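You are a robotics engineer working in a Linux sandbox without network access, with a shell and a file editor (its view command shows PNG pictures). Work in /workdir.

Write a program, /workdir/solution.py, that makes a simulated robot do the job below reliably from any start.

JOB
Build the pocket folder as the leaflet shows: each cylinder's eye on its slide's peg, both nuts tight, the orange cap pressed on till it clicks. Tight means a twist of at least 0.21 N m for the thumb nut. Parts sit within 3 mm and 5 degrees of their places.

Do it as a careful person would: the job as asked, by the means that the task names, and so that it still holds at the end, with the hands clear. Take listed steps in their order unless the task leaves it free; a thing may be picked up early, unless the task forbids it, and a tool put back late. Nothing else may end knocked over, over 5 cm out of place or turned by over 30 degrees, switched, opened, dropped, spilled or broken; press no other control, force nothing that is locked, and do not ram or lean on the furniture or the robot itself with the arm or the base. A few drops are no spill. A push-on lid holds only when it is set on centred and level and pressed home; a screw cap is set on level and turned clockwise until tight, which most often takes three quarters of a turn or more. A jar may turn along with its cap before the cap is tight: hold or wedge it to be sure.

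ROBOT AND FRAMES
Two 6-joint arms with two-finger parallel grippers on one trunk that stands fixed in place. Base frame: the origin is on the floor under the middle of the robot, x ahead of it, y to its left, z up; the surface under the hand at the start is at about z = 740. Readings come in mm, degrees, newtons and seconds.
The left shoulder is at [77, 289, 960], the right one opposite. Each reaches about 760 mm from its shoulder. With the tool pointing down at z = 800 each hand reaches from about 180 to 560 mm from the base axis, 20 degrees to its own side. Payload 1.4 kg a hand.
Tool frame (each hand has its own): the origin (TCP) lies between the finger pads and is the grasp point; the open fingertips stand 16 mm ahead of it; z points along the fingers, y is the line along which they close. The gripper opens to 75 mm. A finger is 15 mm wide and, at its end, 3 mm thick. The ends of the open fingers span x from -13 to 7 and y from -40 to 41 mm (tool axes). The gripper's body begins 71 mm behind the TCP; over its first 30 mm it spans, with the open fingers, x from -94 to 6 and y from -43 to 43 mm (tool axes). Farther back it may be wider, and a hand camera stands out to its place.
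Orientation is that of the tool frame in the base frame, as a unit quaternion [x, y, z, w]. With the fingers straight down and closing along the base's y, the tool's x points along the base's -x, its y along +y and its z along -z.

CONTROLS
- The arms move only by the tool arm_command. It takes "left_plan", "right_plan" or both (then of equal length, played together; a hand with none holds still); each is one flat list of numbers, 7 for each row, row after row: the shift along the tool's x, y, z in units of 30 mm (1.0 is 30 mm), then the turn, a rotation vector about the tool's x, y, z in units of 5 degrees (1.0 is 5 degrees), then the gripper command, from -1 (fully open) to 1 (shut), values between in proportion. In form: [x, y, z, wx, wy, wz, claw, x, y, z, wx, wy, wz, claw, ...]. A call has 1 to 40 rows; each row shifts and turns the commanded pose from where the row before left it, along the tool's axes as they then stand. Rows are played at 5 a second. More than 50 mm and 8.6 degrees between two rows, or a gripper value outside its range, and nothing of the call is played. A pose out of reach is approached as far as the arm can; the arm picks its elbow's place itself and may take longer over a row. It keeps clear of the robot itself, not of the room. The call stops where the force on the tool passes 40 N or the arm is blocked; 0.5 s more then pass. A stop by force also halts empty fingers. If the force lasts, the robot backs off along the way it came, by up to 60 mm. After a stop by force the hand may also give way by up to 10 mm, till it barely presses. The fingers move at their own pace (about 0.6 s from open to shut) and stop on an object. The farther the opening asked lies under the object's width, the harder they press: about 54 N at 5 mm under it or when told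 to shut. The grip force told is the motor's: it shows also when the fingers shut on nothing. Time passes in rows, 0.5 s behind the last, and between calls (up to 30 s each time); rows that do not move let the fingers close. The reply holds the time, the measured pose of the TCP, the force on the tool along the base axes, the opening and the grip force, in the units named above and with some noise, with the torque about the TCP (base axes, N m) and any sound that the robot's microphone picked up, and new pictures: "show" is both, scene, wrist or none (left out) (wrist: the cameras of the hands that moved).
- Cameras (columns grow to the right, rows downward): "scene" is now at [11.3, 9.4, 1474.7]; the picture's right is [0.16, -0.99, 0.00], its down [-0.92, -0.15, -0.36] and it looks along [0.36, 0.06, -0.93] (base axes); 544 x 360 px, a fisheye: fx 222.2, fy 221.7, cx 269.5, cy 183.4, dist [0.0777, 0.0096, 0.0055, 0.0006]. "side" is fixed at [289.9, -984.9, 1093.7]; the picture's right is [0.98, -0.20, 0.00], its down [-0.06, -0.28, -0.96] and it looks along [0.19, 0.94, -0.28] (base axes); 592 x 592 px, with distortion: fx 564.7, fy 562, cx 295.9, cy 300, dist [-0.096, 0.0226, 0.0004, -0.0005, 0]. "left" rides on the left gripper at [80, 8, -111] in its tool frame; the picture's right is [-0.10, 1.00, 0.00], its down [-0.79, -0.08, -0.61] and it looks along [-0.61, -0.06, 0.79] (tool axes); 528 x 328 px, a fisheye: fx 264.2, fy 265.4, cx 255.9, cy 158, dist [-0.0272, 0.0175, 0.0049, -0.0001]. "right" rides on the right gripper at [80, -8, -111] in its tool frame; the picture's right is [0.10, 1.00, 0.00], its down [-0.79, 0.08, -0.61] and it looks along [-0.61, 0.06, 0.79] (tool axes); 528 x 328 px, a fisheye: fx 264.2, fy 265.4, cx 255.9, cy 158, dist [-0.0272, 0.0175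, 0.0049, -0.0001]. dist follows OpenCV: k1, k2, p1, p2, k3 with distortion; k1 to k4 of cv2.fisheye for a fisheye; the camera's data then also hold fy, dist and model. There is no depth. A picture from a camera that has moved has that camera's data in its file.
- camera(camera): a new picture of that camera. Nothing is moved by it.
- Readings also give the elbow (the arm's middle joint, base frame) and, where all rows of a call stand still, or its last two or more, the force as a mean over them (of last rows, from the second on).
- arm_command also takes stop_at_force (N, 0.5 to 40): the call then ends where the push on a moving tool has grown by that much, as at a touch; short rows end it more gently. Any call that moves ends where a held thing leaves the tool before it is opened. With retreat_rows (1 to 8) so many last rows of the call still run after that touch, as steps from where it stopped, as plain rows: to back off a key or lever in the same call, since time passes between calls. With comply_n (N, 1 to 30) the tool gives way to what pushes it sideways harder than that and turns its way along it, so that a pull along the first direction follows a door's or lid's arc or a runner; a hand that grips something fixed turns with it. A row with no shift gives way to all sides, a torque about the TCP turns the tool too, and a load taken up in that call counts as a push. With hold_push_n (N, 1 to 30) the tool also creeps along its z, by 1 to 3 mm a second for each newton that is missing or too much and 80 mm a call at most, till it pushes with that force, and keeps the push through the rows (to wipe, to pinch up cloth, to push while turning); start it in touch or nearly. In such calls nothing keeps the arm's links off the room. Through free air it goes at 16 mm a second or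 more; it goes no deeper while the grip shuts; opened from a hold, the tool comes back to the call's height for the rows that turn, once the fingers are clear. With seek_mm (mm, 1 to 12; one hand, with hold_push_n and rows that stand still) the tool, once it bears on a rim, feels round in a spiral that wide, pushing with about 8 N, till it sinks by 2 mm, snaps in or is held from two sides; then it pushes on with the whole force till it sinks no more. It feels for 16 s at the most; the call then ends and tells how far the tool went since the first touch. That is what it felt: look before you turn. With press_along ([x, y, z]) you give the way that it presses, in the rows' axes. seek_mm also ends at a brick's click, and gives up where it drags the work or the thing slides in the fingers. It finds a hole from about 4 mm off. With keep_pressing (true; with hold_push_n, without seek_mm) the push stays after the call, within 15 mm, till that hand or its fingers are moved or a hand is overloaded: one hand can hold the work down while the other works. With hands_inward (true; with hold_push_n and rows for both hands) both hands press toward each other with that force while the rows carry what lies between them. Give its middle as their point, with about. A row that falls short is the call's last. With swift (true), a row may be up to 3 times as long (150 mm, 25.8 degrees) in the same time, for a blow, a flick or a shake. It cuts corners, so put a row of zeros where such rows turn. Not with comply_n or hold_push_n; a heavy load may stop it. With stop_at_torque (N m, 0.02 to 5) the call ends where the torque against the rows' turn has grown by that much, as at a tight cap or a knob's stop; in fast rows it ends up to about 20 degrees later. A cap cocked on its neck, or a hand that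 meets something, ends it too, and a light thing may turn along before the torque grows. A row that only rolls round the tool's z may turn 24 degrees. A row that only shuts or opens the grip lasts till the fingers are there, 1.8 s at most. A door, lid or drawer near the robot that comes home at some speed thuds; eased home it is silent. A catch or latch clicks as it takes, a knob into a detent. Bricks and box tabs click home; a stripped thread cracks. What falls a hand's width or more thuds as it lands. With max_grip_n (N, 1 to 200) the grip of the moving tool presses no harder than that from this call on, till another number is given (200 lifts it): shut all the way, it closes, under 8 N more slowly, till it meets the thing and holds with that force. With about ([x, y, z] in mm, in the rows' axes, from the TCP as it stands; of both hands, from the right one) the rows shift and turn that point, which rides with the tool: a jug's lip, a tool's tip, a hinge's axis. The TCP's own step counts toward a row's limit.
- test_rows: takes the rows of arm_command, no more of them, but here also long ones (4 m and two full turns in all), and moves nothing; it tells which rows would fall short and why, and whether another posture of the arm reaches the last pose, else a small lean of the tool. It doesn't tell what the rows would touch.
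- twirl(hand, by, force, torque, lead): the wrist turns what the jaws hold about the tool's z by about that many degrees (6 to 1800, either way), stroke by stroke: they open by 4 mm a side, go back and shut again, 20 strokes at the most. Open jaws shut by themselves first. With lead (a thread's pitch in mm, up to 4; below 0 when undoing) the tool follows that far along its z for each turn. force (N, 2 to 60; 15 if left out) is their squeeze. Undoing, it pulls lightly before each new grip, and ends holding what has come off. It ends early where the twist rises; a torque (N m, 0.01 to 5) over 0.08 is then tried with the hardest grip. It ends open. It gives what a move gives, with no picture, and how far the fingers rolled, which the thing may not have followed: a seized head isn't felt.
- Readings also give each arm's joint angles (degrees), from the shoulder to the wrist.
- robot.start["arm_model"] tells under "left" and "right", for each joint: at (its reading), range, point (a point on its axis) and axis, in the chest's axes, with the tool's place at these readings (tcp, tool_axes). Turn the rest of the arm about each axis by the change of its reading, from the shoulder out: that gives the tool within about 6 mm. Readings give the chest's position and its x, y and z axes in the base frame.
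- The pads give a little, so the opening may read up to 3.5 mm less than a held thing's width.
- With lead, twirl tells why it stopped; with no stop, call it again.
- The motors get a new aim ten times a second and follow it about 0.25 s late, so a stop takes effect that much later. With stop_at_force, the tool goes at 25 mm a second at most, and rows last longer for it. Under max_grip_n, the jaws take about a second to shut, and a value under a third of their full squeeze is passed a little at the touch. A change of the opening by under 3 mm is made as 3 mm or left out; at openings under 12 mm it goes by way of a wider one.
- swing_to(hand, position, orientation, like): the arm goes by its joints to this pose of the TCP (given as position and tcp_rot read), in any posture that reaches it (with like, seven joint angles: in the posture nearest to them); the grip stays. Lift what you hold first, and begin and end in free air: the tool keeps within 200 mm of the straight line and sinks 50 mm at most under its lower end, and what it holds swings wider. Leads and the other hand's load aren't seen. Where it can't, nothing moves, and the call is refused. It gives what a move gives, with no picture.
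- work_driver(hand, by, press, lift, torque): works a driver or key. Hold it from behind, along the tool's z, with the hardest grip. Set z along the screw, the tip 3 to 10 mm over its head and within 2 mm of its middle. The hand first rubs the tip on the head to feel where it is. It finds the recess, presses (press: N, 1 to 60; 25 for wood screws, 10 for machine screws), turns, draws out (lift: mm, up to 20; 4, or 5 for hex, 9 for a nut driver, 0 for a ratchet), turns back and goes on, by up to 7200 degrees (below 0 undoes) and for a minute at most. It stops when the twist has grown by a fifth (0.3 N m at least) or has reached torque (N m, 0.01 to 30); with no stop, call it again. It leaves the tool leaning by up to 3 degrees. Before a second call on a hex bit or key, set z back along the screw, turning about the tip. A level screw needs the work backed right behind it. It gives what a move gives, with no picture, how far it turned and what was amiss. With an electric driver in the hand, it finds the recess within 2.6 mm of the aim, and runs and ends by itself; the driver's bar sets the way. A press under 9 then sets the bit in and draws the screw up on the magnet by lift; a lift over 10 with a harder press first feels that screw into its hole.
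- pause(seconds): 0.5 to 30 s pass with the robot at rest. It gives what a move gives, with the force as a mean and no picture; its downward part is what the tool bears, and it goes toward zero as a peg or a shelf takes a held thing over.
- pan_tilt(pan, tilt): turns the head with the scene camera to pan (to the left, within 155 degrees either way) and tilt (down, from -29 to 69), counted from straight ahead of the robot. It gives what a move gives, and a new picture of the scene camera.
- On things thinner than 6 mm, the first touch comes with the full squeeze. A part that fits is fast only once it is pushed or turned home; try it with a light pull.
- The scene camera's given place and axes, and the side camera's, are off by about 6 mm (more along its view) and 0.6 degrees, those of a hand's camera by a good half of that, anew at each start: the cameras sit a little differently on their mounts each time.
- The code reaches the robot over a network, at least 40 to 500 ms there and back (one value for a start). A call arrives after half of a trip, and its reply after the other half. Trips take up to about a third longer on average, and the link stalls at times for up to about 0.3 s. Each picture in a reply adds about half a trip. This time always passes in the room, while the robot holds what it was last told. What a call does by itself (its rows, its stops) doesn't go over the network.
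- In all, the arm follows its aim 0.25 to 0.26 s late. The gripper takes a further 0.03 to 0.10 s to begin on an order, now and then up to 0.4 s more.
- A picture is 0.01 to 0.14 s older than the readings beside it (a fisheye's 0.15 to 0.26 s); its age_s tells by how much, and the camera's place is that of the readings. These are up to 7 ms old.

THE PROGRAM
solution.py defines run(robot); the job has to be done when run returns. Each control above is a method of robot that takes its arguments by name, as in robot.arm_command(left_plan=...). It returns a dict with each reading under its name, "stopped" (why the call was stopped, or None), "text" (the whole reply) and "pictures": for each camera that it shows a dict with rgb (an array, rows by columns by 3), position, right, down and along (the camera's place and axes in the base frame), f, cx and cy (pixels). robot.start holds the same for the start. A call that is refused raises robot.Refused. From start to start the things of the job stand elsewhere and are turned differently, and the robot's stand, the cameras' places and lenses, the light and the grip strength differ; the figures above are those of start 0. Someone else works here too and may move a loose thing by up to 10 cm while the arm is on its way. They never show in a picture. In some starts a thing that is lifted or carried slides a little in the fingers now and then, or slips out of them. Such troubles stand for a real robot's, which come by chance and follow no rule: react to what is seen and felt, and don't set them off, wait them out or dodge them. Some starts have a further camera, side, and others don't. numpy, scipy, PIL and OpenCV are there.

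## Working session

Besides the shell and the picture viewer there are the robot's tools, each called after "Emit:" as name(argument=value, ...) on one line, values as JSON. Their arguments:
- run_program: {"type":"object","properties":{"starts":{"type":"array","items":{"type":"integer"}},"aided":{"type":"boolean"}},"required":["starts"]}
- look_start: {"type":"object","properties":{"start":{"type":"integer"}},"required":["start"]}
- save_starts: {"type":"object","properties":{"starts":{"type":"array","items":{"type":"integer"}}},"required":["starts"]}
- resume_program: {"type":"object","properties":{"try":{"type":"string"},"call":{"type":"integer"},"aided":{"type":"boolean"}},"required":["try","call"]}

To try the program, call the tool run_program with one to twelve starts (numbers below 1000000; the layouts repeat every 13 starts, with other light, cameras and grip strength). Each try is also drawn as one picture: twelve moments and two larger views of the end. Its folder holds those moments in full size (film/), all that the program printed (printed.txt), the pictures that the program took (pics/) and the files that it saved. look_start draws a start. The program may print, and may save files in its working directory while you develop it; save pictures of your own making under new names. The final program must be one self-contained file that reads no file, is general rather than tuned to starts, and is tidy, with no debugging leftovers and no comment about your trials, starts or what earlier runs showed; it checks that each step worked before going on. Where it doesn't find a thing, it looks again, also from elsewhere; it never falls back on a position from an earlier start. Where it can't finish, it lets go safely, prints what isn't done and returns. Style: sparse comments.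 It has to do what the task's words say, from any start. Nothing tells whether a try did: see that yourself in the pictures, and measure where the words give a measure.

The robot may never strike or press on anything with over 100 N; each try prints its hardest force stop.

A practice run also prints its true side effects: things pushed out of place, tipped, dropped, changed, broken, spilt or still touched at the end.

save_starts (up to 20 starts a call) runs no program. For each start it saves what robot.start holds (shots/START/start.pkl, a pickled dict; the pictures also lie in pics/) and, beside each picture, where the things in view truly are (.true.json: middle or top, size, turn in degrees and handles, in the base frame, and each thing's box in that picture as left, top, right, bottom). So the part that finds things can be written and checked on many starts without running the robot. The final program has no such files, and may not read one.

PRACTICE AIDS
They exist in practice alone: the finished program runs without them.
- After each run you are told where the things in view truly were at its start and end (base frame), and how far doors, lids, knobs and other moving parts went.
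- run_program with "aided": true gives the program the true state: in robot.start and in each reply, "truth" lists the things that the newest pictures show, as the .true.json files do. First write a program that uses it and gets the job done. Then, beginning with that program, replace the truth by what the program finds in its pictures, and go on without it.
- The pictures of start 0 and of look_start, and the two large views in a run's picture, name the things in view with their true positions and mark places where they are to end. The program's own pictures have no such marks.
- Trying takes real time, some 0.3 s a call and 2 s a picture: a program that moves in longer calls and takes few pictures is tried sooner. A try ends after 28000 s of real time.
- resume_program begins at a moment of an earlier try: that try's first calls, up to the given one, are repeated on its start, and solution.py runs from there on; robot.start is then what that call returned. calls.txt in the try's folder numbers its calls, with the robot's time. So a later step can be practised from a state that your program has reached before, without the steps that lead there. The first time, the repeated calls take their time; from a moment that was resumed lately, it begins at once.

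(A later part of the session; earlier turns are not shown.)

```bash
cd /workdir && cat src/g_job.py src/h_run.py; cat dev/mk.sh dev/full.py dev/rec.py dev/res.sh
```

```text
# ---------------------------------------------------------------- the job

SLIDE_SEATS = [post @ shift(CYLINDER_EYE - CYLINDER_HOLE - SLIDE_PEG) for post in POSTS]
# The leaflet's steps: the seats on the plate, the height over them at which a part meets its pins, and where on the part.
STEPS = {
    "template": ([planar(-41.7, 0, 0, -90)], 8.3, [(38, -46), (-38, -46)]),
    "long slide": (SLIDE_SEATS[:2], 5.6, [(-8, 0), (24, 0)]),
    "short slide": (SLIDE_SEATS[2:], 5.6, [(-8, 0), (24, 0)]),
    "cylinder": ([post @ shift(-CYLINDER_HOLE) for post in POSTS], 19.4, [(CYLINDER_HOLE, 0), (CYLINDER_EYE, 0)]),
    "sleeve": ([shift(x, y) for x, y in STUDS], STUD_TOP, [(0, 0)]),
    "bar": ([planar(STUDS[0][0], 0, 21.4, 90)], STUD_TOP - 21.4, [(98, 0), (-98, 0)]),
    "nut": ([shift(x, y, 32) for x, y in STUDS], STUD_TOP - 32, [(0, 0)]),
    "cap": ([shift(*KNOB)], 9.5, [(0, 0)]),
}
NUT_OPENING, THREAD = 44, 6.0
# Where to aim, in turn, when a part that looks lined up stands on its pin.
SEARCH = [(0, 0), (0, 0)] + [(r * np.cos(a), r * np.sin(a)) for r, a in zip(np.linspace(0.7, 1.8, 10), np.arange(10) * 2.4)]
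# Views over the table: azimuth and distance from the shoulder, height, lean, roll.
SURVEY = [(-30, 400, 900, 0, 0), (-45, 430, 880, 10, 40), (-12, 450, 880, 10, -35), (-45, 220, 950, -5, 0),
          (25, 220, 950, -5, 0), (0, 430, 890, 5, 0), (30, 430, 890, 5, 0)]
FAR_SURVEY = [(azimuth, 560, 850, 25, 0) for azimuth in (-30, -10, 10, 30)]


def polar(arm, azimuth, distance, z, lean, roll):
    return planar(60, 300 * arm.side, z, arm.side * azimuth) @ shift(distance) @ pointing(0, lean, arm.side * roll)


def home(arm):
    return polar(arm, 40, 310, 950, 0, 0)


def variants(kind, pose):
    return pose @ turn(2, np.arange(0, 360, 10 if kind in ROUND else 180 if kind == "bar" else 360))


class Job:
    def __init__(self, robot):
        self.robot = robot
        self.arms = [Arm(robot, name) for name in SIDE]
        self.plate, self.leaflet, self.parts, self.busy, self.last_seen = None, None, [], None, {}
        self.todo, self.tight = {kind: list(step[0]) for kind, step in STEPS.items()}, 0

    def scene(self, but=None):
        return [t for t in [self.plate, self.leaflet] + self.parts if t and t is not but]

    def loose(self, kind=None):
        return [p for p in self.parts if p.seat is None and kind in (None, p.kind)]

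    def forget(self, part):
        if part in self.parts:
            dbg(' gone', part.kind, part.middle)  #D
            self.parts.remove(part)
            self.last_seen[part.kind] = part.middle

    # ------------------------------------------------------------ seeing

    def look(self, arm, doubts=None):
        """Takes a picture, corrects the arm's place and the doubted things, and tells which of them showed."""
        view, camera_doubt = arm.picture()
        doubts = dict(doubts or {})
        if arm.held:
            arm.held.pose = arm.pose @ arm.hold
            doubts.setdefault(arm.held, arm.slip_doubt(1.5))
        guess, before = view.pose, {t: t.pose for t in doubts}
        view.support = {}
        for widen in 1, 1, 9:
            view.pose = guess
            for thing, pose in before.items():
                thing.pose = pose
            cov, support = fit(view, camera_doubt * widen, [self.plate], doubts, self.scene(), arm.held)
            view.support.update(support)
            bad = [t for t, (share, weight) in support.items() if share < 0.5 and weight > (60 if t is self.plate else 0)]
            if not bad:
                break
            if self.plate not in bad:
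                doubts = {t: doubt for t, doubt in doubts.items() if t not in bad}
        if self.plate not in bad:
            arm.learn(view.pose, cov[:6, :6])
        view.shown = [t for t in doubts if t not in bad and view.support[t][1] > 10 and self.plate not in bad]
        for thing, pose in before.items():
            if thing not in view.shown:
                thing.pose = arm.pose @ arm.hold if thing is arm.held else pose
        if arm.held:
            arm.hold = inv(arm.pose) @ arm.held.pose
        logview(self, arm, view, guess, before)  #D
        return view

    def scan(self, arm):
        """Brings the loose parts in view up to date: refines them, forgets those that are gone and adds new ones."""
        near = [p for p in self.loose() if p is not arm.held and arm.faces(p)]
        view = self.look(arm, {p: flat_doubt(p, 6, 5) for p in near})
        sure = [p for p in view.shown if p.quality > 0.5 and view.support[p][0] > 0.65]
        for part in near:
            share, weight = view.support[part]
            if part not in sure and share < 0.65 and weight > 20 and view.share(part) > 0.6:
                part.quality *= 0.5 if share > 0.5 else 0
        known = [t for t in self.scene(self.plate) if t in sure or t not in self.loose() or t is arm.held]
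        for new in spot(view, self.plate, known):
            rivals = [p for p in self.parts if clearance(new, [p], 3.0) < 1]
            if all(p.seat is None and p.quality < new.quality for p in rivals):
                dbg(' new', new.kind, new.middle, round(new.quality, 2), [(p.kind, round(p.quality, 2)) for p in rivals])  #D
                self.parts = [p for p in self.parts if p not in rivals] + [new]
        self.parts = [gauged(view, p, self.scene()) if p in sure else p for p in self.parts]
        for part in self.loose():
            if part.quality <= 0.2:
                self.forget(part)
        return view

    def find_fixture(self):
        for arm in self.arms:
            arm.swing(home(arm))
        for pan, tilt_down in (0, 58), (0, 48), (20, 55), (-20, 55), (0, 66):
            view = View(self.robot.pan_tilt(pan=pan, tilt=tilt_down)["pictures"]["scene"])
            self.plate = find_plate(view)
            self.leaflet = self.plate and find_leaflet(view, self.plate)
            if self.leaflet:
                return
        if not self.plate:
            raise Trouble("the base plate was not found")

    def missing(self, kinds):
        return [kind for kind in kinds if sum(p.quality > 0.35 for p in self.loose(kind)) < len(self.todo[kind])]

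    def survey(self, views, turn_by=0, wanted=None):
        """Scans the table with each hand's camera; with kinds wanted, only till none of them is missing."""
        for arm in sorted(self.arms, key=lambda arm: arm is not self.busy):
            for azimuth, *rest in views:
                if wanted and not self.missing(wanted):
                    return
                T = polar(arm, azimuth + turn_by, *rest)
                if hand_room(arm, T, 75, self.scene()) >= 12:
                    self.go(arm, T, 75)
                    self.scan(arm)

    def look_at(self, place, turn_by):
        """Scans a place from above."""
        arm = min(self.arms, key=lambda arm: norm(outward(arm, place)) - 100 * (arm is self.busy))
        out = outward(arm, place)
        poses = np.array([shift(*(place - unit(out) * short)[:2], TABLE + 100) @ pointing(bearing(out) + turn_by, lean)
                          for short in range(30, 240, 30) for lean in (0, 10, 20, 30)])
        costs = reach_cost(arm, poses, 0) + tilt(poses @ FLIP) / 10 + norm(poses[:, :3, 3] - place, axis=1) / 30
        _, best = cheapest(costs, lambda i: room_cost(arm, poses[i], 75, self.scene(), 12))
        if best:
            self.go(arm, poses[best], 75)
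            self.scan(arm)

    def search(self, kind):
        """Looks for a part where one was last seen, and then all over the table."""
        place = self.last_seen.pop(kind, None)
        for turn_by in (0, 60, -60) if place is not None else ():
            if self.missing([kind]):
                self.look_at(place, turn_by)
        if not self.loose(kind):
            self.survey(SURVEY + FAR_SURVEY, np.random.uniform(-10, 10), [kind])
        if not self.loose(kind):
            raise Trouble("no %s was found" % kind)

    # ------------------------------------------------------------ moving

    def go(self, arm, T, opening=None):
        """Takes the hand through free air to a pose, after sending the other arm home."""
        if self.busy not in (None, arm):
            self.go(self.busy, home(self.busy))
        self.busy = arm
        if not arm.synced:
            arm.swing(arm.place_of(arm.raised(arm.q, 15), 0))
        via = route(arm, T, self.scene(arm.held), opening)
        if opening is not None and opening > arm.opening + 2:
            arm.move(T, via)
            arm.open(opening)
        else:
            arm.grip = arm.grip if opening is None else 1 - opening / 37.5
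            arm.move(T, via)

    def choices(self, part, poses, rise, gap, least, elbow):
        """For each arm, the cost of each grasp at each of the part's poses, and a test for room round the hand."""
        G, widths, costs = grasps(part.kind)
        scene, rooms = self.scene(part), {}

        def room(arm, pose, i):
            key = arm.name, (pose @ G[i]).round(2).tobytes()
            if key not in rooms:
                rooms[key] = room_cost(arm, pose @ G[i], widths[i] + gap, scene, least)
            return rooms[key]

        strains = np.array([reach_cost(arm, poses[:, None] @ G, rise, elbow) for arm in self.arms])
        return costs / 2 + strains, lambda a, k, i: room(self.arms[a], poses[k], i)

    def plan(self, part, goals):
        """Cost, arm, grasp, width and goal of the best carry to one of the goals, else to a free spot to grasp anew from."""
        G, widths, _ = grasps(part.kind)
        picks, pick_room = self.choices(part, part.pose[None], 30, 14, 3, 28)
        places, place_room = self.choices(part, goals, STEPS[part.kind][1] + 10, 8, 1.5, 38)
        change = np.array([0.0 if arm is self.busy else 0.3 for arm in self.arms])[:, None, None]

        def hand(a, k, i):
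            return self.arms[a], G[i], widths[i]

        cost, best = cheapest(picks + places + change, lambda a, k, i: pick_room(a, 0, i) + place_room(a, k, i))
        options = [(cost, hand(*best), goals[best[1]], True)] if best else []
        if cost > 15:
            (pick_cost, first), (place_cost, last) = cheapest(picks, pick_room), cheapest(places, place_room)
            if first and last:
                cost, goal = free_spot(part, self.scene(part), [hand(*first), hand(*last)])
                if goal is None:
                    cost, goal = free_spot(part.at(shift(330, 0, TABLE)), self.scene(part), [hand(*first)])
                options.append((pick_cost + place_cost + cost + 6, hand(*first), goal, False))
        return min(options + [(np.inf, None, None, False)], key=lambda option: option[0])

    def drag_nearer(self, part):
        """Draws a part that no grasp reaches toward the robot under the back of a finger."""
        arm, opening, T, drag = plan_drag(self.arms, part, self.scene(part))
        dbg('DRAG', part.kind, part.middle, arm.name, opening, tilt(T @ FLIP).round(), arm.joints_for(T).round(), drag, (inv(T) @ part.pose)[:3, 3])  #D
        planned, touch, tips = part.pose, inv(part.pose) @ T, np.array([PAD + [0, k * opening / 2, 0] for k in (1, -1)])
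        self.go(arm, shift(z=35) @ T, opening)
        if not self.still_there(arm, part, planned):
            return
        for attempt in range(4):
            arm.poise(part.pose @ touch, 14, tips, 1.2)
            if part not in self.look(arm, {part: flat_doubt(part, 2.5, 3)}).shown:
                return arm.rise(25)
            dbg(' over', round(arm.landing_miss(part.pose @ touch, tips), 1), untwist(inv(part.pose @ touch) @ arm.pose), truth(arm.reply, part.kind))  #D
            if arm.landing_miss(part.pose @ touch, tips) < 1.8:
                break
        force = 2 + WEIGHT[part.kind]
        arm.dip((arm.pose - part.pose @ touch)[2, 3] + 1)
        arm.press(force)
        start, place = arm.pose, part.pose
        dbg(' pressed', err(arm.pose, part.pose @ touch), arm.reply[arm.name + '_contact_force'], truth(arm.reply, part.kind))  #D
        for share in np.linspace(0, 1, int(norm(drag) / 14) + 1)[1:]:
            arm.play(arm.aims(arm.reachable((shift(*drag * share) @ start)[None]), force), 0.3)
            moved = (arm.pose - start)[:3, 3]
            dbg(' dragged', err(arm.pose, start), arm.reply[arm.name + '_contact_force'], truth(arm.reply, part.kind))  #D
            if moved[2] < -8:
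                break
            part.pose = shift(*moved[:2]) @ place
        arm.rise(45)
        self.scan(arm)

    def still_there(self, arm, part, planned):
        """Tells whether a close look finds the part about where it was planned for."""
        if part not in self.scan(arm).shown:
            part.quality *= 0.6
            return False
        return part in self.parts and np.abs(untwist(inv(planned) @ part.pose)).max() < 14

    def pick(self, arm, part, grasp, width):
        """Takes the part up; False if it is no longer where it was seen."""
        scene = self.scene(part)
        opening = next((width + gap for gap in (26, 20) if hand_room(arm, part.pose @ grasp, width + gap, scene) > 6), width + 14)
        self.go(arm, shift(z=45) @ part.pose @ grasp, opening)
        if not self.still_there(arm, part, part.pose) or hand_room(arm, part.pose @ grasp, opening, self.scene(part), (0, 15)) < 1.5:
            return False
        for attempt in range(4):
            arm.hover(shift(z=22) @ part.pose @ grasp)
            arm.glide(shift(z=1) @ part.pose @ grasp)
            if part not in self.look(arm, {part: flat_doubt(part, 2.5, 3)}).shown:
                arm.rise(45)
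                return False
            miss = untwist(inv(part.pose @ grasp) @ arm.pose)
            height = (arm.pose - part.pose @ grasp)[2, 3]
            dbg(' down', miss, height)  #D
            if np.abs(miss[:2]).max() < 3.5 + attempt and height > -2 - attempt:
                if height > 1.5:
                    arm.dip(height - 0.5)
                break
            arm.rise(25)
        arm.shut()
        part.pose = shift(*arm.pose[:3, 1] * (inv(arm.pose) @ part.pose @ grasp)[1, 3] * [-1, -1, 0]) @ part.pose
        self.look(arm, {part: flat_doubt(part, 2, 2)})
        dbg(' shut', arm.opening, untwist(inv(part.pose @ grasp) @ arm.pose))  #D
        if abs(arm.opening - width + 1.5) > 3.5:
            arm.let_go(opening)
            return False
        arm.held, arm.hold, arm.width = part, inv(arm.pose) @ part.pose, width
        arm.rise(30)
        return True

    def check_hold(self, arm):
        """Finds the part between the fingers, where it may have slid."""
        if arm.opening > arm.width - 6:
            for scale in 0.5, 3, 9:
                before = arm.hold
                view = self.look(arm, {arm.held: arm.slip_doubt(scale)})
                if arm.held in view.shown and np.abs(untwist(inv(before) @ arm.hold)).max() < 2 * scale:
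                    return
        raise Trouble("the %s slipped in the fingers" % arm.held.kind)

    def release(self, arm):
< truncated lines 290-353 >
                dbg(' stands', untwist(inv(seat) @ arm.pose @ arm.hold))  #D
                arm.press(5)
            for shake in 1, 2, 3, None:
                last = entry + 1
                while rest + 1 < height() < last - 3:
                    last = height()
                    dbg(' down', untwist(inv(seat) @ arm.pose @ arm.hold))  #D
                    arm.glide(shift(z=max(last - 12, rest - 2)) @ seat @ inv(arm.hold))
                arm.press(5)
                self.check_hold(arm)
                dbg(' touch', np.round(offsets[0], 1), untwist(inv(seat) @ part.pose), arm.reply[arm.name + '_contact_force'])  #D
                entered = misses()[:, 2].max() < entry - 3 and norm(misses()[:, :2], axis=1).max() < 2
                if sliding or not shake or not entered or misses()[:, 2].max() < rest + 2.5:
                    break
                arm.wiggle(3, 2 + shake)
            if misses()[:, 2].max() < rest + 3.2 and norm(misses()[:, :2], axis=1).max() < 3:
                if not sliding or abs(misses().mean(0) @ seat[:3, 0]) < 0.8 + 0.1 * attempt:
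                    return
            else:
                del offsets[0]
            arm.relax()
            arm.rise(entry + 8 - height())
        raise Trouble("the %s would not go on" % part.kind)

    def snap_on(self, arm):
        """Presses the held cap home; tells whether it clicked."""
        for force in range(9, 34, 4):
            arm.press(force)
            dbg(' press', force, arm.reply[arm.name + '_contact_force'])  #D
            if arm.clicked:
                break
        for share in 0.5, 0.1:
            arm.press(force * share)
        return arm.clicked

    # ------------------------------------------------------------ nuts

    def plan_stroke(self, nut):
        """The arm and the tool poses, in the nut's frame, of a long and easy clockwise stroke."""
        options = []
        for arm in self.arms:
            out = bearing(outward(arm, nut.middle)) - bearing(nut.pose[:3, 0])
            for lean in range(15, 46, 5):
                for half in range(32, 89, 8):
                    stroke = pinch(0, 0, 4, out + np.arange(half, -half - 1, -8), lean)
                    options.append((arm, stroke, 320 / half + (lean / 20) ** 2 + reach_cost(arm, nut.pose @ stroke, 0, 36).max() / 2))

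        def room(i):
            return max(room_cost(options[i][0], T, NUT_OPENING, self.scene(nut), 1) for T in nut.pose @ options[i][1][::2]) / 4

        _, best = cheapest(np.array([cost for *_, cost in options]), room)
        if not best:
            raise Trouble("a nut cannot be turned where it is")
        dbg('STROKE', options[best[0]][0].name, len(options[best[0]][1]) * 8 - 8, tilt(options[best[0]][1][0] @ FLIP))  #D
        return options[best[0]][:2]

    def nut_height(self, arm, nut):
        self.look(arm, {nut: sigmas(0, 0, 2, 0, 0, 0)})
        return (nut.pose - nut.seat)[2, 3]

    def straddle(self, arm, nut, grasp):
        self.go(arm, shift(z=30) @ nut.pose @ grasp, NUT_OPENING)
        self.nut_height(arm, nut)
        for attempt in range(4):
            arm.hover(shift(z=18) @ nut.pose @ grasp)
            arm.glide(nut.pose @ grasp)
            self.nut_height(arm, nut)
            dbg(' straddle', untwist(inv(nut.pose @ grasp) @ arm.pose))  #D
            if norm((arm.pose - nut.pose @ grasp)[:3, 3]) < 3 + attempt / 2:
                return
            arm.rise(20)
        raise Trouble("the fingers would not settle round a nut")

    def run_down(self, arm, nut, stroke):
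        """Turns the nut with a light grip, stroke by stroke, till it resists; returns the twist read in free strokes."""
        trim, heights, twists = np.zeros(6), [], [0.1]
        while len(heights) < 8 or heights[-1] < heights[-8] - 0.5:
            path = arm.reachable(nut.pose @ stroke)
            arm.grip = 1.0
            try:
                arm.play([arm.aim] + arm.aims(path[1:], 2), 1.4, max_grip_n=20, stop_at_torque=0.2)
            except Trouble:
                dbg(' stopped', arm.reply[arm.name + '_ft_torque'], truth(arm.reply, 'nut'))  #D
                break
            twists.append(arm.torque[2])
            dbg(' turned', arm.reply[arm.name + '_ft_torque'], arm.opening, untwist(inv(nut.pose @ stroke[-1]) @ arm.pose).round(1), truth(arm.reply, 'nut'))  #D
            if not heights:
                self.look(arm)
            arm.grip = 1 - NUT_OPENING / 37.5
            back = np.array(arm.aims(path[-2::-1])) + trim * np.linspace(0, 1, len(path) - 1)[:, None]
            arm.play([arm.aim] + list(back), 1.4)
            trim += 0.6 * np.clip(path[0] - arm.q, -1, 1)
            heights.append(self.nut_height(arm, nut))
            dbg(' back', round(heights[-1], 1), untwist(inv(nut.pose @ stroke[0]) @ arm.pose).round(1))  #D
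            if norm((arm.pose - nut.pose @ stroke[0])[:3, 3]) > 5.5:
                arm.rise(20)
                self.straddle(arm, nut, stroke[0])
        return np.clip(np.median(twists), 0.05, 0.25)

    def twist_tight(self, arm, nut, friction):
        """Turns the nut on in small steps with a firm grip; returns the twist that it bore."""
        arm.relax()
        arm.shut()
        start, twists, borne = arm.pose, [0.0], 0.0
        for angle in np.arange(2, 45, 1.5):
            arm.play([arm.idle(arm.joints_for(nut.pose @ turn(2, -angle) @ inv(nut.pose) @ start, arm.slack))], still=2)
            dbg(' twist', angle, arm.torque, (arm.aim - arm.q).round(1), truth(arm.reply, 'nut'))  #D
            twists.append(arm.torque[2] - friction)
            borne = max(borne, min(twists[-2:]))
            if borne > 0.37:
                break
        return borne if abs(arm.opening - 26.5) < 3 else 0.0

    def tighten(self, nut):
        nut.pose = shift(z=np.clip((nut.pose - nut.seat)[2, 3], 0, THREAD + 1)) @ nut.seat
        arm, stroke = self.plan_stroke(nut)
        self.straddle(arm, nut, stroke[0])
        friction = self.run_down(arm, nut, stroke)
        arm.let_go(NUT_OPENING)
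        if self.nut_height(arm, nut) < 1.5:
            self.straddle(arm, nut, stroke[len(stroke) // 2 - 3])
            borne = self.twist_tight(arm, nut, friction)
            arm.let_go(NUT_OPENING)
            if self.nut_height(arm, nut) < 1.5 and borne > 0.3:
                print("Nut tight at about %.2f N m." % borne)
                self.tight += 1
                return True
        raise Trouble("a nut is not yet tight")

    # ------------------------------------------------------------ the steps

    def seat_for(self, kind, seat):
        """The seat in the base frame; a cylinder's is shared out between its post and the peg of its slide."""
        seat = self.plate.pose @ seat
        if kind == "cylinder":
            pegs = [carry(inv(seat) @ p.pose, np.array([[SLIDE_PEG, 0, 0]]))[0] for p in self.parts if "slide" in p.kind]
            x, y, _ = np.clip(min((peg - [CYLINDER_EYE, 0, 0] for peg in pegs), key=norm), -1.2, 1.2)
            seat = seat @ planar(CYLINDER_HOLE + x / 3, 0, 0, np.degrees(y / (CYLINDER_EYE - CYLINDER_HOLE))) @ shift(-CYLINDER_HOLE)
        return seat

    def advance(self, kind):
        """Brings a part of the kind a step nearer to a free seat, or onto it."""
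        seats = self.todo[kind]
        if not self.loose(kind) or self.missing([kind]) and kind in self.last_seen:
            self.search(kind)
        goals = np.vstack([variants(kind, self.seat_for(kind, seat)) for seat in seats])
        plans = [self.plan(part, goals) + (part,) for part in sorted(self.loose(kind), key=lambda p: -p.quality)[:len(seats)]]
        cost, hand, goal, direct, part = min(plans, key=lambda plan: plan[0])
        if not hand:
            return self.drag_nearer(part)
        arm, grasp, width = hand
        dbg('PLAN', kind, part.middle, round(cost, 1), arm.name, direct, tilt(grasp @ FLIP).round(), width, arm.joints_for(part.pose @ grasp).round(), arm.joints_for(goal @ grasp).round())  #D
        if not self.pick(arm, part, grasp, width):
            return
        if not direct:
            return self.put_down(arm, goal)
        arm.clicked = False
        self.insert(arm, goal)
        clicked = kind != "cap" or self.snap_on(arm)
        self.release(arm)
        part.pose = shift(z=THREAD if kind == "nut" else 0) @ goal
        expected = part.pose
        shown = any(part in self.look(arm, {part: sigmas(k, k, k, k, k, 0 if kind in ROUND else k)}).shown for k in (1.5, 4))
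        miss = untwist(inv(expected) @ part.pose)
        dbg('SEATED', kind, shown, clicked, miss, truth(arm.reply, kind))  #D
        if not shown:
            self.forget(part)
        if not (shown and clicked and norm(miss[:3]) < 2.8 and norm(miss[3:]) < 4.5):
            raise Trouble("the %s is not home" % kind)
        part.seat = goal
        del seats[int(np.argmin([norm((self.plate.pose @ seat - goal)[:3, 3]) for seat in seats]))]
        return True

    def persist(self, step, *arguments):
        """Repeats a step till it is done, and recovers from what goes wrong in it."""
        failures = 0
        for attempt in range(25):
            try:
                if step(*arguments):
                    return
            except Trouble as trouble:
                print("Trying again: %s." % trouble)
                failures += 1
                self.recover()
                if failures > 6:
                    raise
        raise Trouble("a step made no headway")

    def build(self):
        self.find_fixture()
        self.survey(SURVEY)
        self.survey(FAR_SURVEY + SURVEY, 8, list(STEPS))
        self.carry_on()

    def carry_on(self):
        for kind, seats in self.todo.items():
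            while seats:
                checkpoint(self, 'before', kind=kind)  #D
                if kind == STOP[0]: return  #D
                self.persist(self.advance, kind)
            for nut in [p for p in self.parts if p.kind == kind == "nut" and p.seat is not None]:
                checkpoint(self, 'tighten', kind=kind)  #D
                self.persist(self.tighten, nut)

    def undone(self):
        return ["%d x %s" % (len(seats), kind) for kind, seats in self.todo.items() if seats] + ["tightening the nuts"] * (self.tight < 2)

    def withdraw(self):
        """Leaves the hands empty and clear of the work."""
        for attempt in range(3 if self.busy else 0):
            try:
                if self.busy.held or attempt:
                    self.recover()
                return self.go(self.busy, home(self.busy))
            except Trouble as trouble:
                print("While withdrawing: %s." % trouble)


def run(robot):
    job = Job(robot)
    try:
        job.build()
        print("The pocket folder is built.")
    except Trouble as trouble:
        print("Stopped: %s. Not done: %s." % (trouble, ", ".join(job.undone())))
    job.withdraw()
#!/bin/sh
cd /workdir && cat src/[a-y]_*.py dev/rec.py "$@" > solution.py && python3 -c "import ast;ast.parse(open('solution.py').read())"
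_run=run
def run(robot):
    REC[0]=Rec(robot)
    try: _run(REC[0])
    finally: save()
import pickle, time, os, glob
np.set_printoptions(precision=2, suppress=True, linewidth=200)
class Rec:
    def __init__(s, robot, base=0): s.r=robot; s.start=robot.start; s.Refused=robot.Refused; s.log=[('start',{},robot.start)]; s.base=base; s.clock=0
    def __getattr__(s, n):
        if n.startswith('__'): raise AttributeError(n)
        def f(**k):
            t0=time.time(); r=getattr(s.r,n)(**k); TIMES.append((n,time.time()-t0,r.get('clock',0)-s.clock,time.time())); s.log.append((n,k,r)); s.clock=r.get('clock',s.clock)
            extra=[l for l in r.get('text','').split('\n') if l and not l.startswith(('left_','right_','chest','head','clock','truth')) and n not in('camera','pan_tilt')]
            if r.get('stopped') or any(w in l for l in extra for w in ('sound','heard','click','thud','short by')): dbg('  !!',s.base+len(s.log)-1,n,r.get('stopped'),[l[:120] for l in extra if 'joints allow' not in l and not l.startswith('stopped')])
            return r
        return f
KIND={'pocket template':'template','long folding slide':'long slide','short folding slide':'short slide','air cylinder':'cylinder','bridge bar':'bar','spacer sleeve':'sleeve','thumb nut':'nut','size coding cap':'cap'}
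VIEWS=[]; REC=[None]; STOP=[None]; TIMES=[]
_print=print
def dbg(*a):
    with open('dbg.txt','a') as f: _print(*a,file=f)
def print(*a):
    dbg(*a); _print(*a)
def logview(job,arm,v,guess,before):
    R=REC[0]
    VIEWS.append(dict(i=len(R.log)-1,h=arm.name,pose=v.pose,guess=guess,free=np.packbits(v.free),things=[(t.kind,t.pose,v.support.get(t)) for t in job.scene()]))
    dbg(f'   look {len(VIEWS)-1} #{R.base+len(R.log)-1} {R.clock:.0f}s',arm.name[0],untwist(inv(guess)@v.pose).round(1),*[f'{t.kind[:3]}{"" if t in v.shown or t is job.plate else "?"}:{a:.2f}/{b:.0f}' for t,(a,b) in v.support.items() if b>0],
          *[untwist(inv(inv(guess)@b)@inv(v.pose)@t.pose).round(1) for t,b in before.items() if t is arm.held])
def checkpoint(job,name,**k):
    R=REC[0]; n=R.base+len(R.log)-1
    job.robot=None
    for a in job.arms: a.robot=None; a.reply={x:y for x,y in a.reply.items() if x!='pictures'}
    def th(t): return t and dict(vars(t),shape=None)
    things=job.scene()
    ref=lambda t: things.index(t) if t in things else None
    D=dict(things=[th(t) for t in things],job={x:y for x,y in vars(job).items() if x not in('arms','plate','leaflet','parts','busy')},busy=job.busy and job.busy.name,
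           arms=[dict(vars(a),held=ref(a.held)) for a in job.arms],name=name,k=k,clock=R.clock)
    pickle.dump(D,open(f'cp_{n}.pkl','wb')); dbg(f'CHECKPOINT {n} {name} {k.get("kind")} {R.clock:.0f}s')
    job.robot=R
    for a in job.arms: a.robot=R
def restore(path,robot):
    D=pickle.load(open(path,'rb')); R=REC[0]=Rec(robot,int(path.split('_')[-1][:-4])); job=Job(R); things=[]
    for d in D['things']:
        t=Thing(d['kind'],d['pose']); vars(t).update({x:y for x,y in d.items() if x!='shape'}); things.append(t)
    vars(job).update(D['job']); job.robot=R
    job.plate,job.leaflet,job.parts=things[0],things[1],things[2:]
    for a,d in zip(job.arms,D['arms']):
        vars(a).update(d); a.robot=R; a.held=None if d['held'] is None else things[d['held']]
    job.busy={a.name:a for a in job.arms}.get(D['busy'])
    return job,D['k']
def err(A,B): return np.r_[A[:3,3]-B[:3,3],untwist(A@inv(B))[3:]]
def truth(r,kind):
    at=[np.array(r[h+'_position']) for h in SIDE]
    return [(*map(int,t['centre']),int(t['yaw']),t['tilt']) for t in r.get('truth',[]) if KIND.get(t['name'])==kind and min(norm(a-t['centre']) for a in at)<90]
def save(): pickle.dump((REC[0].log,VIEWS,TIMES),open('log.pkl','wb'))
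#!/bin/sh
# res.sh RUN CALL [STOP]
cd /workdir; d=$(ls -d runs/$1*| head -n1)
cat > dev/_res.py <<F
def run(robot):
    job,k=restore('/workdir/$d/cp_$2.pkl',robot); STOP[0]='$3'
    try: job.carry_on()
    finally: save()
F
dev/mk.sh dev/_res.py; echo $d; date
```

```bash
cd /workdir && sed -n 284,360p src/g_job.py
```

```text
                view = self.look(arm, {arm.held: arm.slip_doubt(scale)})
                if arm.held in view.shown and np.abs(untwist(inv(before) @ arm.hold)).max() < 2 * scale:
                    return
        raise Trouble("the %s slipped in the fingers" % arm.held.kind)

    def release(self, arm):
        part = arm.held
        part.pose, arm.held = arm.pose @ arm.hold, None
        scene = self.scene(part)
        arm.let_go(next((arm.width + gap for gap in (22, 15) if hand_room(arm, arm.pose, arm.width + gap, scene, (0, 15)) > 3), arm.width + 9))

    def put_down(self, arm, pose):
        part = arm.held
        self.go(arm, shift(z=35) @ pose @ inv(arm.hold))
        self.look(arm, {part: arm.slip_doubt(4)})
        arm.hover(shift(z=15) @ pose @ inv(arm.hold))
        arm.glide(shift(z=-6) @ pose @ inv(arm.hold))
        self.release(arm)
        part.pose = planar(*part.pose[:2, 3], pose[2, 3], bearing(part.pose[:3, 0]))

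    def recover(self):
        """Leaves the working hand empty and in free air after something went wrong."""
        arm = self.busy
        part = arm.held
        if part and arm.opening > arm.width - 6:
            arm.relax()
            arm.rise(max(DECK + 55 - (arm.pose @ arm.hold)[2, 3], 5))
            part.pose = arm.pose @ arm.hold
            _, pose = free_spot(part, self.scene(part), [(arm, inv(arm.hold), arm.width)])
            if pose is None:
                raise Trouble("there is no place to put the %s down" % part.kind)
            return self.put_down(arm, pose)
        if part:
            part.pose, arm.held = arm.pose @ arm.hold, None
            self.forget(part)
        arm.let_go(arm.opening + (12 if arm.grip == 1 else 0))

    # ------------------------------------------------------------ fitting

    def line_up(self, arm, pose, pins):
        """Hovers with the held part about to land on the pose, as a picture confirms."""
        for attempt in range(5):
            arm.poise(pose @ inv(arm.hold), 9, carry(arm.hold, pins), 0.45)
            self.check_hold(arm)
            dbg(' lined', round(arm.landing_miss(pose @ inv(arm.hold), carry(arm.hold, pins)), 2), untwist(inv(pose) @ arm.held.pose))  #D
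            if arm.landing_miss(pose @ inv(arm.hold), carry(arm.hold, pins)) < 0.7 + 0.1 * attempt:
                return

    def insert(self, arm, seat):
        """Lowers the held part over its pins, and aims anew while it stands on them."""
        part = arm.held
        _, entry, pins = STEPS[part.kind]
        pins = np.c_[pins, np.zeros(len(pins))]
        rest, sliding = THREAD if part.kind == "nut" else 0, "slide" in part.kind

        def misses():
            return carry(arm.pose @ arm.hold, pins) - carry(seat, pins)

        def height():
            return misses()[:, 2].mean()

        self.go(arm, shift(z=entry + 28) @ seat @ inv(arm.hold))
        arm.arrive(arm.reachable(shift(z=entry + 16) @ seat @ inv(arm.hold)), 0.9)
        self.check_hold(arm)
        offsets = list(SEARCH)
        for attempt in range(len(SEARCH)):
            if hand_room(arm, seat @ inv(arm.hold), arm.width + 4, self.scene(part)) < 0.1:
                raise Trouble("the %s sits badly in the fingers" % part.kind)
            self.line_up(arm, shift(*offsets[0], entry) @ seat, pins)
            if not arm.dip(height() - entry + 4):
                dbg(' stands', untwist(inv(seat) @ arm.pose @ arm.hold))  #D
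                arm.press(5)
            for shake in 1, 2, 3, None:
                last = entry + 1
                while rest + 1 < height() < last - 3:
                    last = height()
                    dbg(' down', untwist(inv(seat) @ arm.pose @ arm.hold))  #D
```

```bash
cd /workdir && cat dev/p1.py dev/sum.py dev/lib.py; ls runs; cat dev/lay.py
```

```text
from lib import *
import lay
from d1 import PL
LEAF={}
class Fake:
    def __init__(s): s.start=pickle.load(open('/workdir/shots/0/start.pkl','rb'))
def world(s):
    job=Job(Fake()); job.plate=Thing('plate',planar(*PL[s],DECK,0))
    if s==12: job.leaflet=Thing('leaflet',planar(740,-16,TABLE,0))
    else:
        L,V=pickle.load(open(f'/workdir/runs/013_start{s}/log.pkl','rb')); v=View(L[3][2]['pictures']['scene']); p=find_plate(v); job.leaflet=find_leaflet(v,p); job.leaflet.pose=job.plate.pose@inv(p.pose)@job.leaflet.pose
    job.parts=[Thing(KIND[t['name']],planar(*t['centre'][:2],TABLE,t['yaw'])) for t in lay.things(s) if t['name'] in KIND]
    return job
if __name__=='__main__':
 for s in map(int,sys.argv[1:]):
    job=world(s); t0=time.time(); out=[]
    for kind,seats in job.todo.items():
        n=0
        while seats and n<20:
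            n+=1
            goals=np.vstack([variants(kind,job.plate.pose@seat) for seat in seats])
            plans=[job.plan(p,goals)+(p,) for p in job.loose(kind)]
            if not plans: out.append('MISSING'); break
            cost,hand,goal,direct,part=min(plans,key=lambda p:p[0])
            if not hand:
                r=np.hypot(part.middle[0]-60,abs(part.middle[1])-300)
                try:
                    t1=time.time(); arm,op,T,d=plan_drag(job.arms,part,job.scene(part)); q=arm.joints_for(T); out.append(f'[{kind[:3]} r{r:.0f} {time.time()-t1:.1f}s op{op} tip{(inv(part.pose)@T@[2,-np.sign(T[2,1])*(op/2+2.8),16,1])[:3].round()} lean{tilt(T@FLIP):.0f} q3={q[2]:.0f} q6={q[5]:.0f} d{norm(d):.0f}]'); part.pose=shift(*d)@part.pose
                except Trouble: out.append(f'[{kind[:3]} FAIL {r:.0f}]'); seats.pop(); job.parts.remove(part)
                continue
            arm,G,w=hand
            out.append(f'{kind[:3]}{"" if direct else "*"}{"X" if w==39.7 else ""}{arm.name[0]}{tilt(G@FLIP):.0f}:{cost:.0f}'); part.pose=goal; job.busy=arm
            if direct: part.seat=goal; del seats[int(np.argmin([norm((job.plate.pose@seat-goal)[:3,3]) for seat in seats]))]
    print(s,f'{time.time()-t0:.0f}s',*out,flush=True)
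import sys,glob,re
for d in sorted(glob.glob(f'/workdir/runs/{sys.argv[1]}*')):
    print(d); row=None
    for l in open(d+'/dbg.txt'):
        l=l.replace('np.float64','')
        if l.startswith('PLAN'):
            if row: print('  ',row)
            m=re.match(r'PLAN (.*?) \[.*?\] (\S+) (\w)\w+ (\w+) (\S+) (\S+) \[.*?\] \[(.*)\]',l); row=f"{m[1]:12s}{m[3]} {'' if m[4]=='True' else '*'}lean{float(m[5]):.0f} w{m[6]} q[{' '.join(x.rstrip('.') for x in m[7].split())}] "
        elif row is not None:
            if l.startswith(' down') and l.count('] ')==1: row+='d'
            elif l.startswith(' lined'): row+='l'
            elif l.startswith(' touch'): row+='T'
            elif l.startswith('SEATED'): row+=' ok' if 'True True' in l else ' NO'
            elif l.startswith('Trying'): row+=' !'+l[14:50].strip()
            elif l.startswith('DRAG'): row+=' DRAG'
            elif l.startswith(' gone'): row+=' gone'
            elif l.startswith('CHECKPOINT'): row+=' #%s %s'%(l.split()[1],l.split()[-1])
    print('  ',row)
import glob,os,pickle,sys,time
os.environ['OMP_NUM_THREADS']='1'
dbg=lambda *a: None
exec(''.join(open(f).read() for f in sorted(glob.glob('/workdir/src/[a-y]_*.py'))))
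np.set_printoptions(precision=2,suppress=True,linewidth=180)
KIND={'pocket template':'template','long folding slide':'long slide','short folding slide':'short slide','air cylinder':'cylinder','bridge bar':'bar','spacer sleeve':'sleeve','thumb nut':'nut','size coding cap':'cap'}
def draw(view,things,sc=2,flip=True,mask=False):
    im=cv2.resize(view.rgb[...,::-1],None,fx=sc,fy=sc,interpolation=cv2.INTER_CUBIC)
    for t in things:
        for u,v in view.outline(t,things)[1]:
            cv2.circle(im,(int(((u+.5)*sc-.5)*16),int(((v+.5)*sc-.5)*16)),10,(255,0,255),-1,cv2.LINE_AA,4)
    if mask:
        m=cv2.resize(view.free.astype(np.uint8),None,fx=sc,fy=sc,interpolation=cv2.INTER_NEAREST)
        im[cv2.morphologyEx(m,cv2.MORPH_GRADIENT,np.ones((2,2)))>0]=(0,255,255)
    return im[::-1,::-1].copy() if flip else im
def sheet(ims,cols,name='a'):
    H=max(i.shape[0] for i in ims); W=max(i.shape[1] for i in ims)
    M=np.zeros((H*((len(ims)+cols-1)//cols),W*cols,3),np.uint8)
    for k,im in enumerate(ims): M[k//cols*H:k//cols*H+im.shape[0],k%cols*W:k%cols*W+im.shape[1]]=im
    cv2.imwrite(f'/workdir/v/{name}.png',M)
def readT(r,h):
    T=shift(*r[h+'_position']); T[:3,:3]=Rotation.from_quat(r[h+'_tcp_rot']).as_matrix(); return T
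002_start1
003_start0
004_start0
005_start0
006_start0
008_start0
009_start1
010_start1
011_start0
012_start21
012_start8
013_start0
013_start1
013_start10
013_start11
013_start2
013_start3
013_start4
013_start5
013_start6
013_start7
013_start8
013_start9
014_start0
015_start0
015_start1
016_start0
017_start0
018_start0
019_start0
020_start0
021_start0
022_start10
022_start11
022_start12
022_start3
022_start4
022_start5
022_start6
022_start7
023_start10
023_start4
023_start5
023_start6
024_start1
024_start2
024_start3
024_start4
024_start5
024_start6
import json,glob,numpy as np,pickle,sys
def things(s):
    T={}
    for f in glob.glob(f'/workdir/shots/{s}/pics/*.true.json'):
        d=json.load(open(f)); d=d if isinstance(d,list) else d.get('things',d)
        for t in d: T[(t['name'],tuple(t['centre']))]=t
    return list(T.values())
if __name__=='__main__':
  for s in range(26):
    T=things(s); o=[]; lf=None
    for t in T:
        x,y,z=t['centre']; r=np.hypot(x-60,abs(y)-300)
        if t['name']=='leaflet': lf=(t['centre'],t['yaw'],t['size'])
        elif r>660: o.append(f"{t['name'].split()[-1][:3]}{t['name'][0]} {r:.0f} ({x:.0f},{y:.0f}) rel{(t['yaw']-np.degrees(np.arctan2(y-300*np.sign(y),x-60))+180)%360-180:.0f}")
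    print(s,len(T),lf,'|',' | '.join(o))
```

View /workdir/runs/024_start1/film.png

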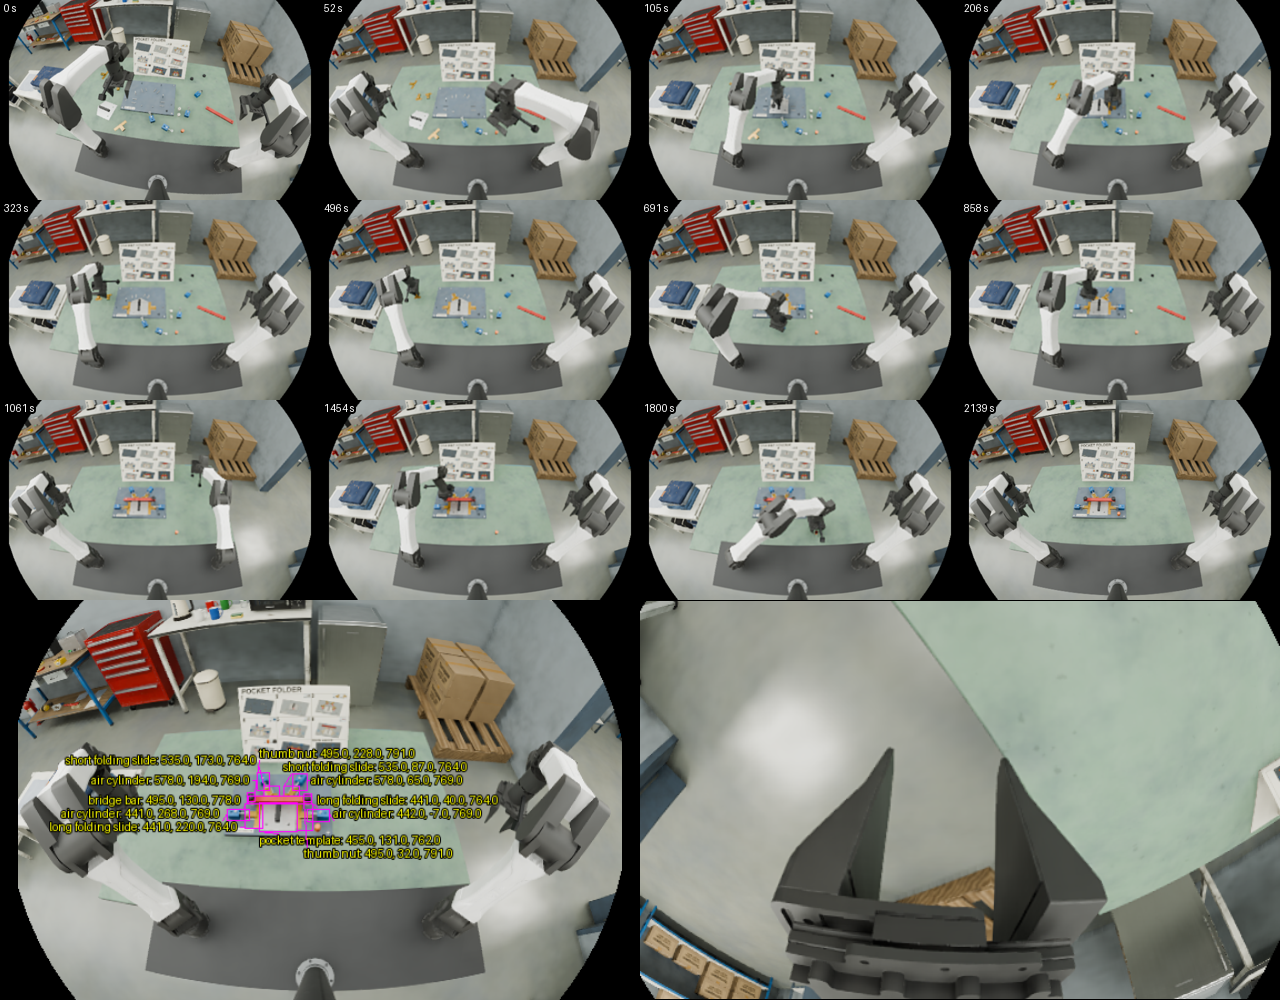

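```bash
cd /workdir && python3 dev/sum.py 024; cat runs/024_start*/printed.txt | cut -c1-200
```

```text
/workdir/runs/024_start1
   template    l lean0 w15.0 q[21 56 70 55 90 22] dllT ok #61 115s
   long slide  l lean0 w42.3 q[32 65 51 64 89 33] 
   long slide  l lean0 w42.3 q[32 65 51 64 89 32] dlTlTlTlTlT ok #126 209s
   long slide  l lean55 w42.3 q[16 30 149 -52 103 10] ddllT ok #165 280s
   short slide l lean10 w42.3 q[16 63 55 56 82 -47] d
   short slide l lean15 w42.3 q[15 59 63 49 78 -48] d
   short slide l lean15 w42.3 q[15 59 63 49 78 -48] dllTlllTllTllTlTlT ok #290 482s
   short slide l lean15 w21.5 q[24 63 55 47 89 -1] dlTlTlT ok #332 550s
   cylinder    l lean0 w29.6 q[9 39 101 41 90 -80] dllT ok #360 598s
   cylinder    r lean5 w29.6 q[38 60 61 57 85 -50] dlT ok #387 646s
   cylinder    l *lean0 w29.6 q[31 28 125 28 89 92] d
   cylinder    l lean25 w29.6 q[13 62 59 41 105 37] dlT ok #428 729s
   cylinder    r *lean20 w29.6 q[17 32 116 31 69 -82] d
   cylinder    l lean35 w29.6 q[24 60 67 20 89 -0] dlT ok #471 815s
   sleeve      l lean5 w18.0 q[17 49 85 47 95 -92] dlTlT ok #508 884s
   sleeve      l lean20 w18.0 q[31 55 70 35 87 -7] dlT ok #538 937s
   bar         r lean50 w23.8 q[36 66 55 24 51 -40] dlT ok #568 993s
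   nut         r lean50 w27.2 q[47 55 71 30 133 58]  gonedllT ok #598 1053s
   nut         r lean55 w27.2 q[50 69 52 4 89 1] dllTllTlllTllTllTllTllT ok #728 1282s #803 1540s #872 1781s
   cap         l lean0 w19.6 q[48 51 79 50 89 -91] dllTllTlTlTTllTlTTlTlTlTTlTlTlT !the cap would not go on.
   cap         l lean0 w19.6 q[48 56 70 55 89 -62] dlT ok
/workdir/runs/024_start2
   template    r lean40 w15.0 q[30 31 125 -13 108 24]  !the right arm fell short: out of rea
   template    r lean40 w15.0 q[30 31 125 -13 108 25] d !the right arm fell short: stopped in gone !no template was found.
   template    r lean35 w15.0 q[29 32 120 -5 105 25]  !the right arm fell short: out of rea
   template    r lean35 w15.0 q[29 32 120 -5 105 25]  !the right arm fell short: out of rea
   template    r lean35 w15.0 q[29 32 120 -5 105 25]  !the right arm fell short: out of rea
   template    r lean35 w15.0 q[29 32 120 -5 105 25]  !the right arm fell short: out of rea
/workdir/runs/024_start3
   template    l lean25 w15.0 q[37 61 60 39 102 33] dllT ok #67 123s
   long slide  l lean10 w42.3 q[26 59 62 50 91 24]  !the left arm fell short: out of reac
   long slide  l lean10 w42.3 q[26 59 62 50 91 24] dlTllT ok #118 205s
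   long slide  l lean50 w21.5 q[35 64 64 17 48 -44] dlT ok #144 252s
   short slide l lean40 w42.3 q[22 64 59 25 62 -37] dlTlllllTl !the left arm fell short: stopped in gone
   short slide l *lean0 w42.3 q[3 24 133 24 87 52] d
   short slide r lean35 w42.3 q[21 63 58 30 69 -37]  gone
   short slide r lean55 w42.3 q[16 56 84 -5 55 -31] ddllTlllT !the short slide sits badly in the fi
/workdir/runs/024_start4
   template    l lean10 w15.0 q[26 61 58 52 96 28] dlT ok #63 124s
   long slide  l lean10 w42.3 q[16 50 79 41 94 18] dlT ok #88 166s
   long slide  l *lean40 w21.5 q[26 25 134 25 51 -93] d
   long slide  r lean20 w42.3 q[34 60 62 43 98 28] dllT ok #149 297s
   short slide l lean30 w42.3 q[15 63 56 39 69 -43]  gonedlTllTlllTlllTllTllTllT ok #316 608s
   short slide l *lean55 w42.3 q[-4 29 139 18 37 -95] d
   short slide r lean50 w42.3 q[26 68 58 13 59 -31] dlTllTllT ok #405 782s
   cylinder    r lean15 w29.6 q[27 59 62 54 74 -67] ddlT ok #435 834s
   cylinder    l lean5 w29.6 q[13 48 83 47 86 -75] dlT ok #463 886s
   cylinder    l lean45 w39.7 q[6 67 54 31 54 -47] dllT ok #501 958s
   cylinder    r *lean40 w29.6 q[1 28 129 16 49 -80]  gone
   cylinder    r *lean35 w29.6 q[4 27 128 17 54 -78] d
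   cylinder    l lean45 w29.6 q[27 69 53 12 92 4] dddlT ok #571 1099s
   sleeve      r lean30 w18.0 q[28 59 64 29 82 -14] dlTTTTllTlTllTllTllTllTllTlllTllT ok #812 1546s
   sleeve      l lean50 w18.0 q[21 40 113 -19 114 24] 
   sleeve      l lean50 w18.0 q[26 47 94 13 135 58] ddlllT ok #868 1655s
   bar         r *lean0 w23.8 q[3 29 126 28 88 59] d
   bar         l lean40 w23.8 q[17 59 62 45 53 -66] dlT ok #923 1757s
   nut         r lean30 w27.2 q[30 57 61 34 93 5] dlTllTllTlllTllTllTlTlTllTlTlTlllT !the nut would not go on.
   nut         r lean30 w27.2 q[30 57 61 34 93 5] dlTllTllTlTlTllTlTlTllTlTTTT ok #1386 2578s DRAG
   nut         r lean55 w27.2 q[44 70 49 7 92 -1] dlllTlTllTllTlllTlllTlTlTlTlllTllTllT !the nut would not go on.
   nut         l lean5 w27.2 q[21 57 61 61 96 -96] dllTllTTTTlTTTTllTlTTTTlTTTTllTlTTTTllTlTlTTTTlT !the nut would not go on.
/workdir/runs/024_start5
   template    l lean5 w15.0 q[25 68 46 65 91 24] dllT ok #62 110s
   long slide  l lean10 w42.3 q[15 53 74 46 92 14] dlT ok #86 149s DRAG DRAG !the long slide is out of reach. !the long slide is out of reach. !the long slide is out of reach. !the long slide is out of reach. !the long slide is out of reach. !the long slide is out of reach. !the long slide is out of reach.
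/workdir/runs/024_start6
   template    l lean25 w15.0 q[38 62 58 40 107 40] dlT ok #59 105s
   long slide  l lean10 w42.3 q[27 60 61 50 96 32] dlTlTllT ok #107 169s DRAG
   long slide  l lean50 w21.5 q[35 63 65 17 53 -38] dlT ok !the long slide is not home. !the long slide is out of reach. !the long slide is out of reach. !the long slide is out of reach. !the long slide is out of reach. !the long slide is out of reach. !the long slide is out of reach.
Nut tight at about 0.44 N m.
Nut tight at about 0.40 N m.
Trying again: the cap would not go on.
The pocket folder is built.
Trying again: the right arm fell short: out of reach.
Trying again: the right arm fell short: stopped in row 7 (right hand): the held thing left the tool; the commanded pose is now the measured one.
Trying again: no template was found.
Trying again: the right arm fell short: out of reach.
Trying again: the right arm fell short: out of reach.
Trying again: the right arm fell short: out of reach.
Trying again: the right arm fell short: out of reach.
Stopped: the right arm fell short: out of reach. Not done: 1 x template, 2 x long slide, 2 x short slide, 4 x cylinder, 2 x sleeve, 1 x bar, 2 x nut, 1 x cap, tightening the nuts.
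Trying again: the left arm fell short: out of reach.
Trying again: the left arm fell short: stopped in row 9 (left hand): the held thing left the tool; the commanded pose is now the measured one.
Trying again: the short slide sits badly in the fingers.
Stopped: there is no place to put the short slide down. Not done: 2 x short slide, 4 x cylinder, 2 x sleeve, 1 x bar, 2 x nut, 1 x cap, tightening the nuts.
While withdrawing: there is no place to put the short slide down.
While withdrawing: there is no place to put the short slide down.
While withdrawing: there is no place to put the short slide down.
Trying again: the nut would not go on.
Trying again: the nut would not go on.
Trying again: the nut would not go on.
Stopped: the left arm refused a move (row 2 steps farther than a row can; nothing moved). Not done: 1 x nut, 1 x cap, tightening the nuts.
While withdrawing: the left arm refused a move (row 2 steps farther than a row can; nothing moved).
While withdrawing: the left arm refused a move (row 2 steps farther than a row can; nothing moved).
While withdrawing: the left arm refused a move (row 3 steps farther than a row can; nothing moved).
Trying again: the long slide is out of reach.
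Trying again: the long slide is out of reach.
Trying again: the long slide is out of reach.
Trying again: the long slide is out of reach.
Trying again: the long slide is out of reach.
Trying again: the long slide is out of reach.
Trying again: the long slide is out of reach.
Stopped: the long slide is out of reach. Not done: 1 x long slide, 2 x short slide, 4 x cylinder, 2 x sleeve, 1 x bar, 2 x nut, 1 x cap, tightening the nuts.
Trying again: the long slide is not home.
Trying again: the long slide is out of reach.
Trying again: the long slide is out of reach.
Trying again: the long slide is out of reach.
Trying again: the long slide is out of reach.
Trying again: the long slide is out of reach.
Trying again: the long slide is out of reach.
Stopped: the long slide is out of reach. Not done: 1 x long slide, 2 x short slide, 4 x cylinder, 2 x sleeve, 1 x bar, 2 x nut, 1 x cap, tightening the nuts.
```

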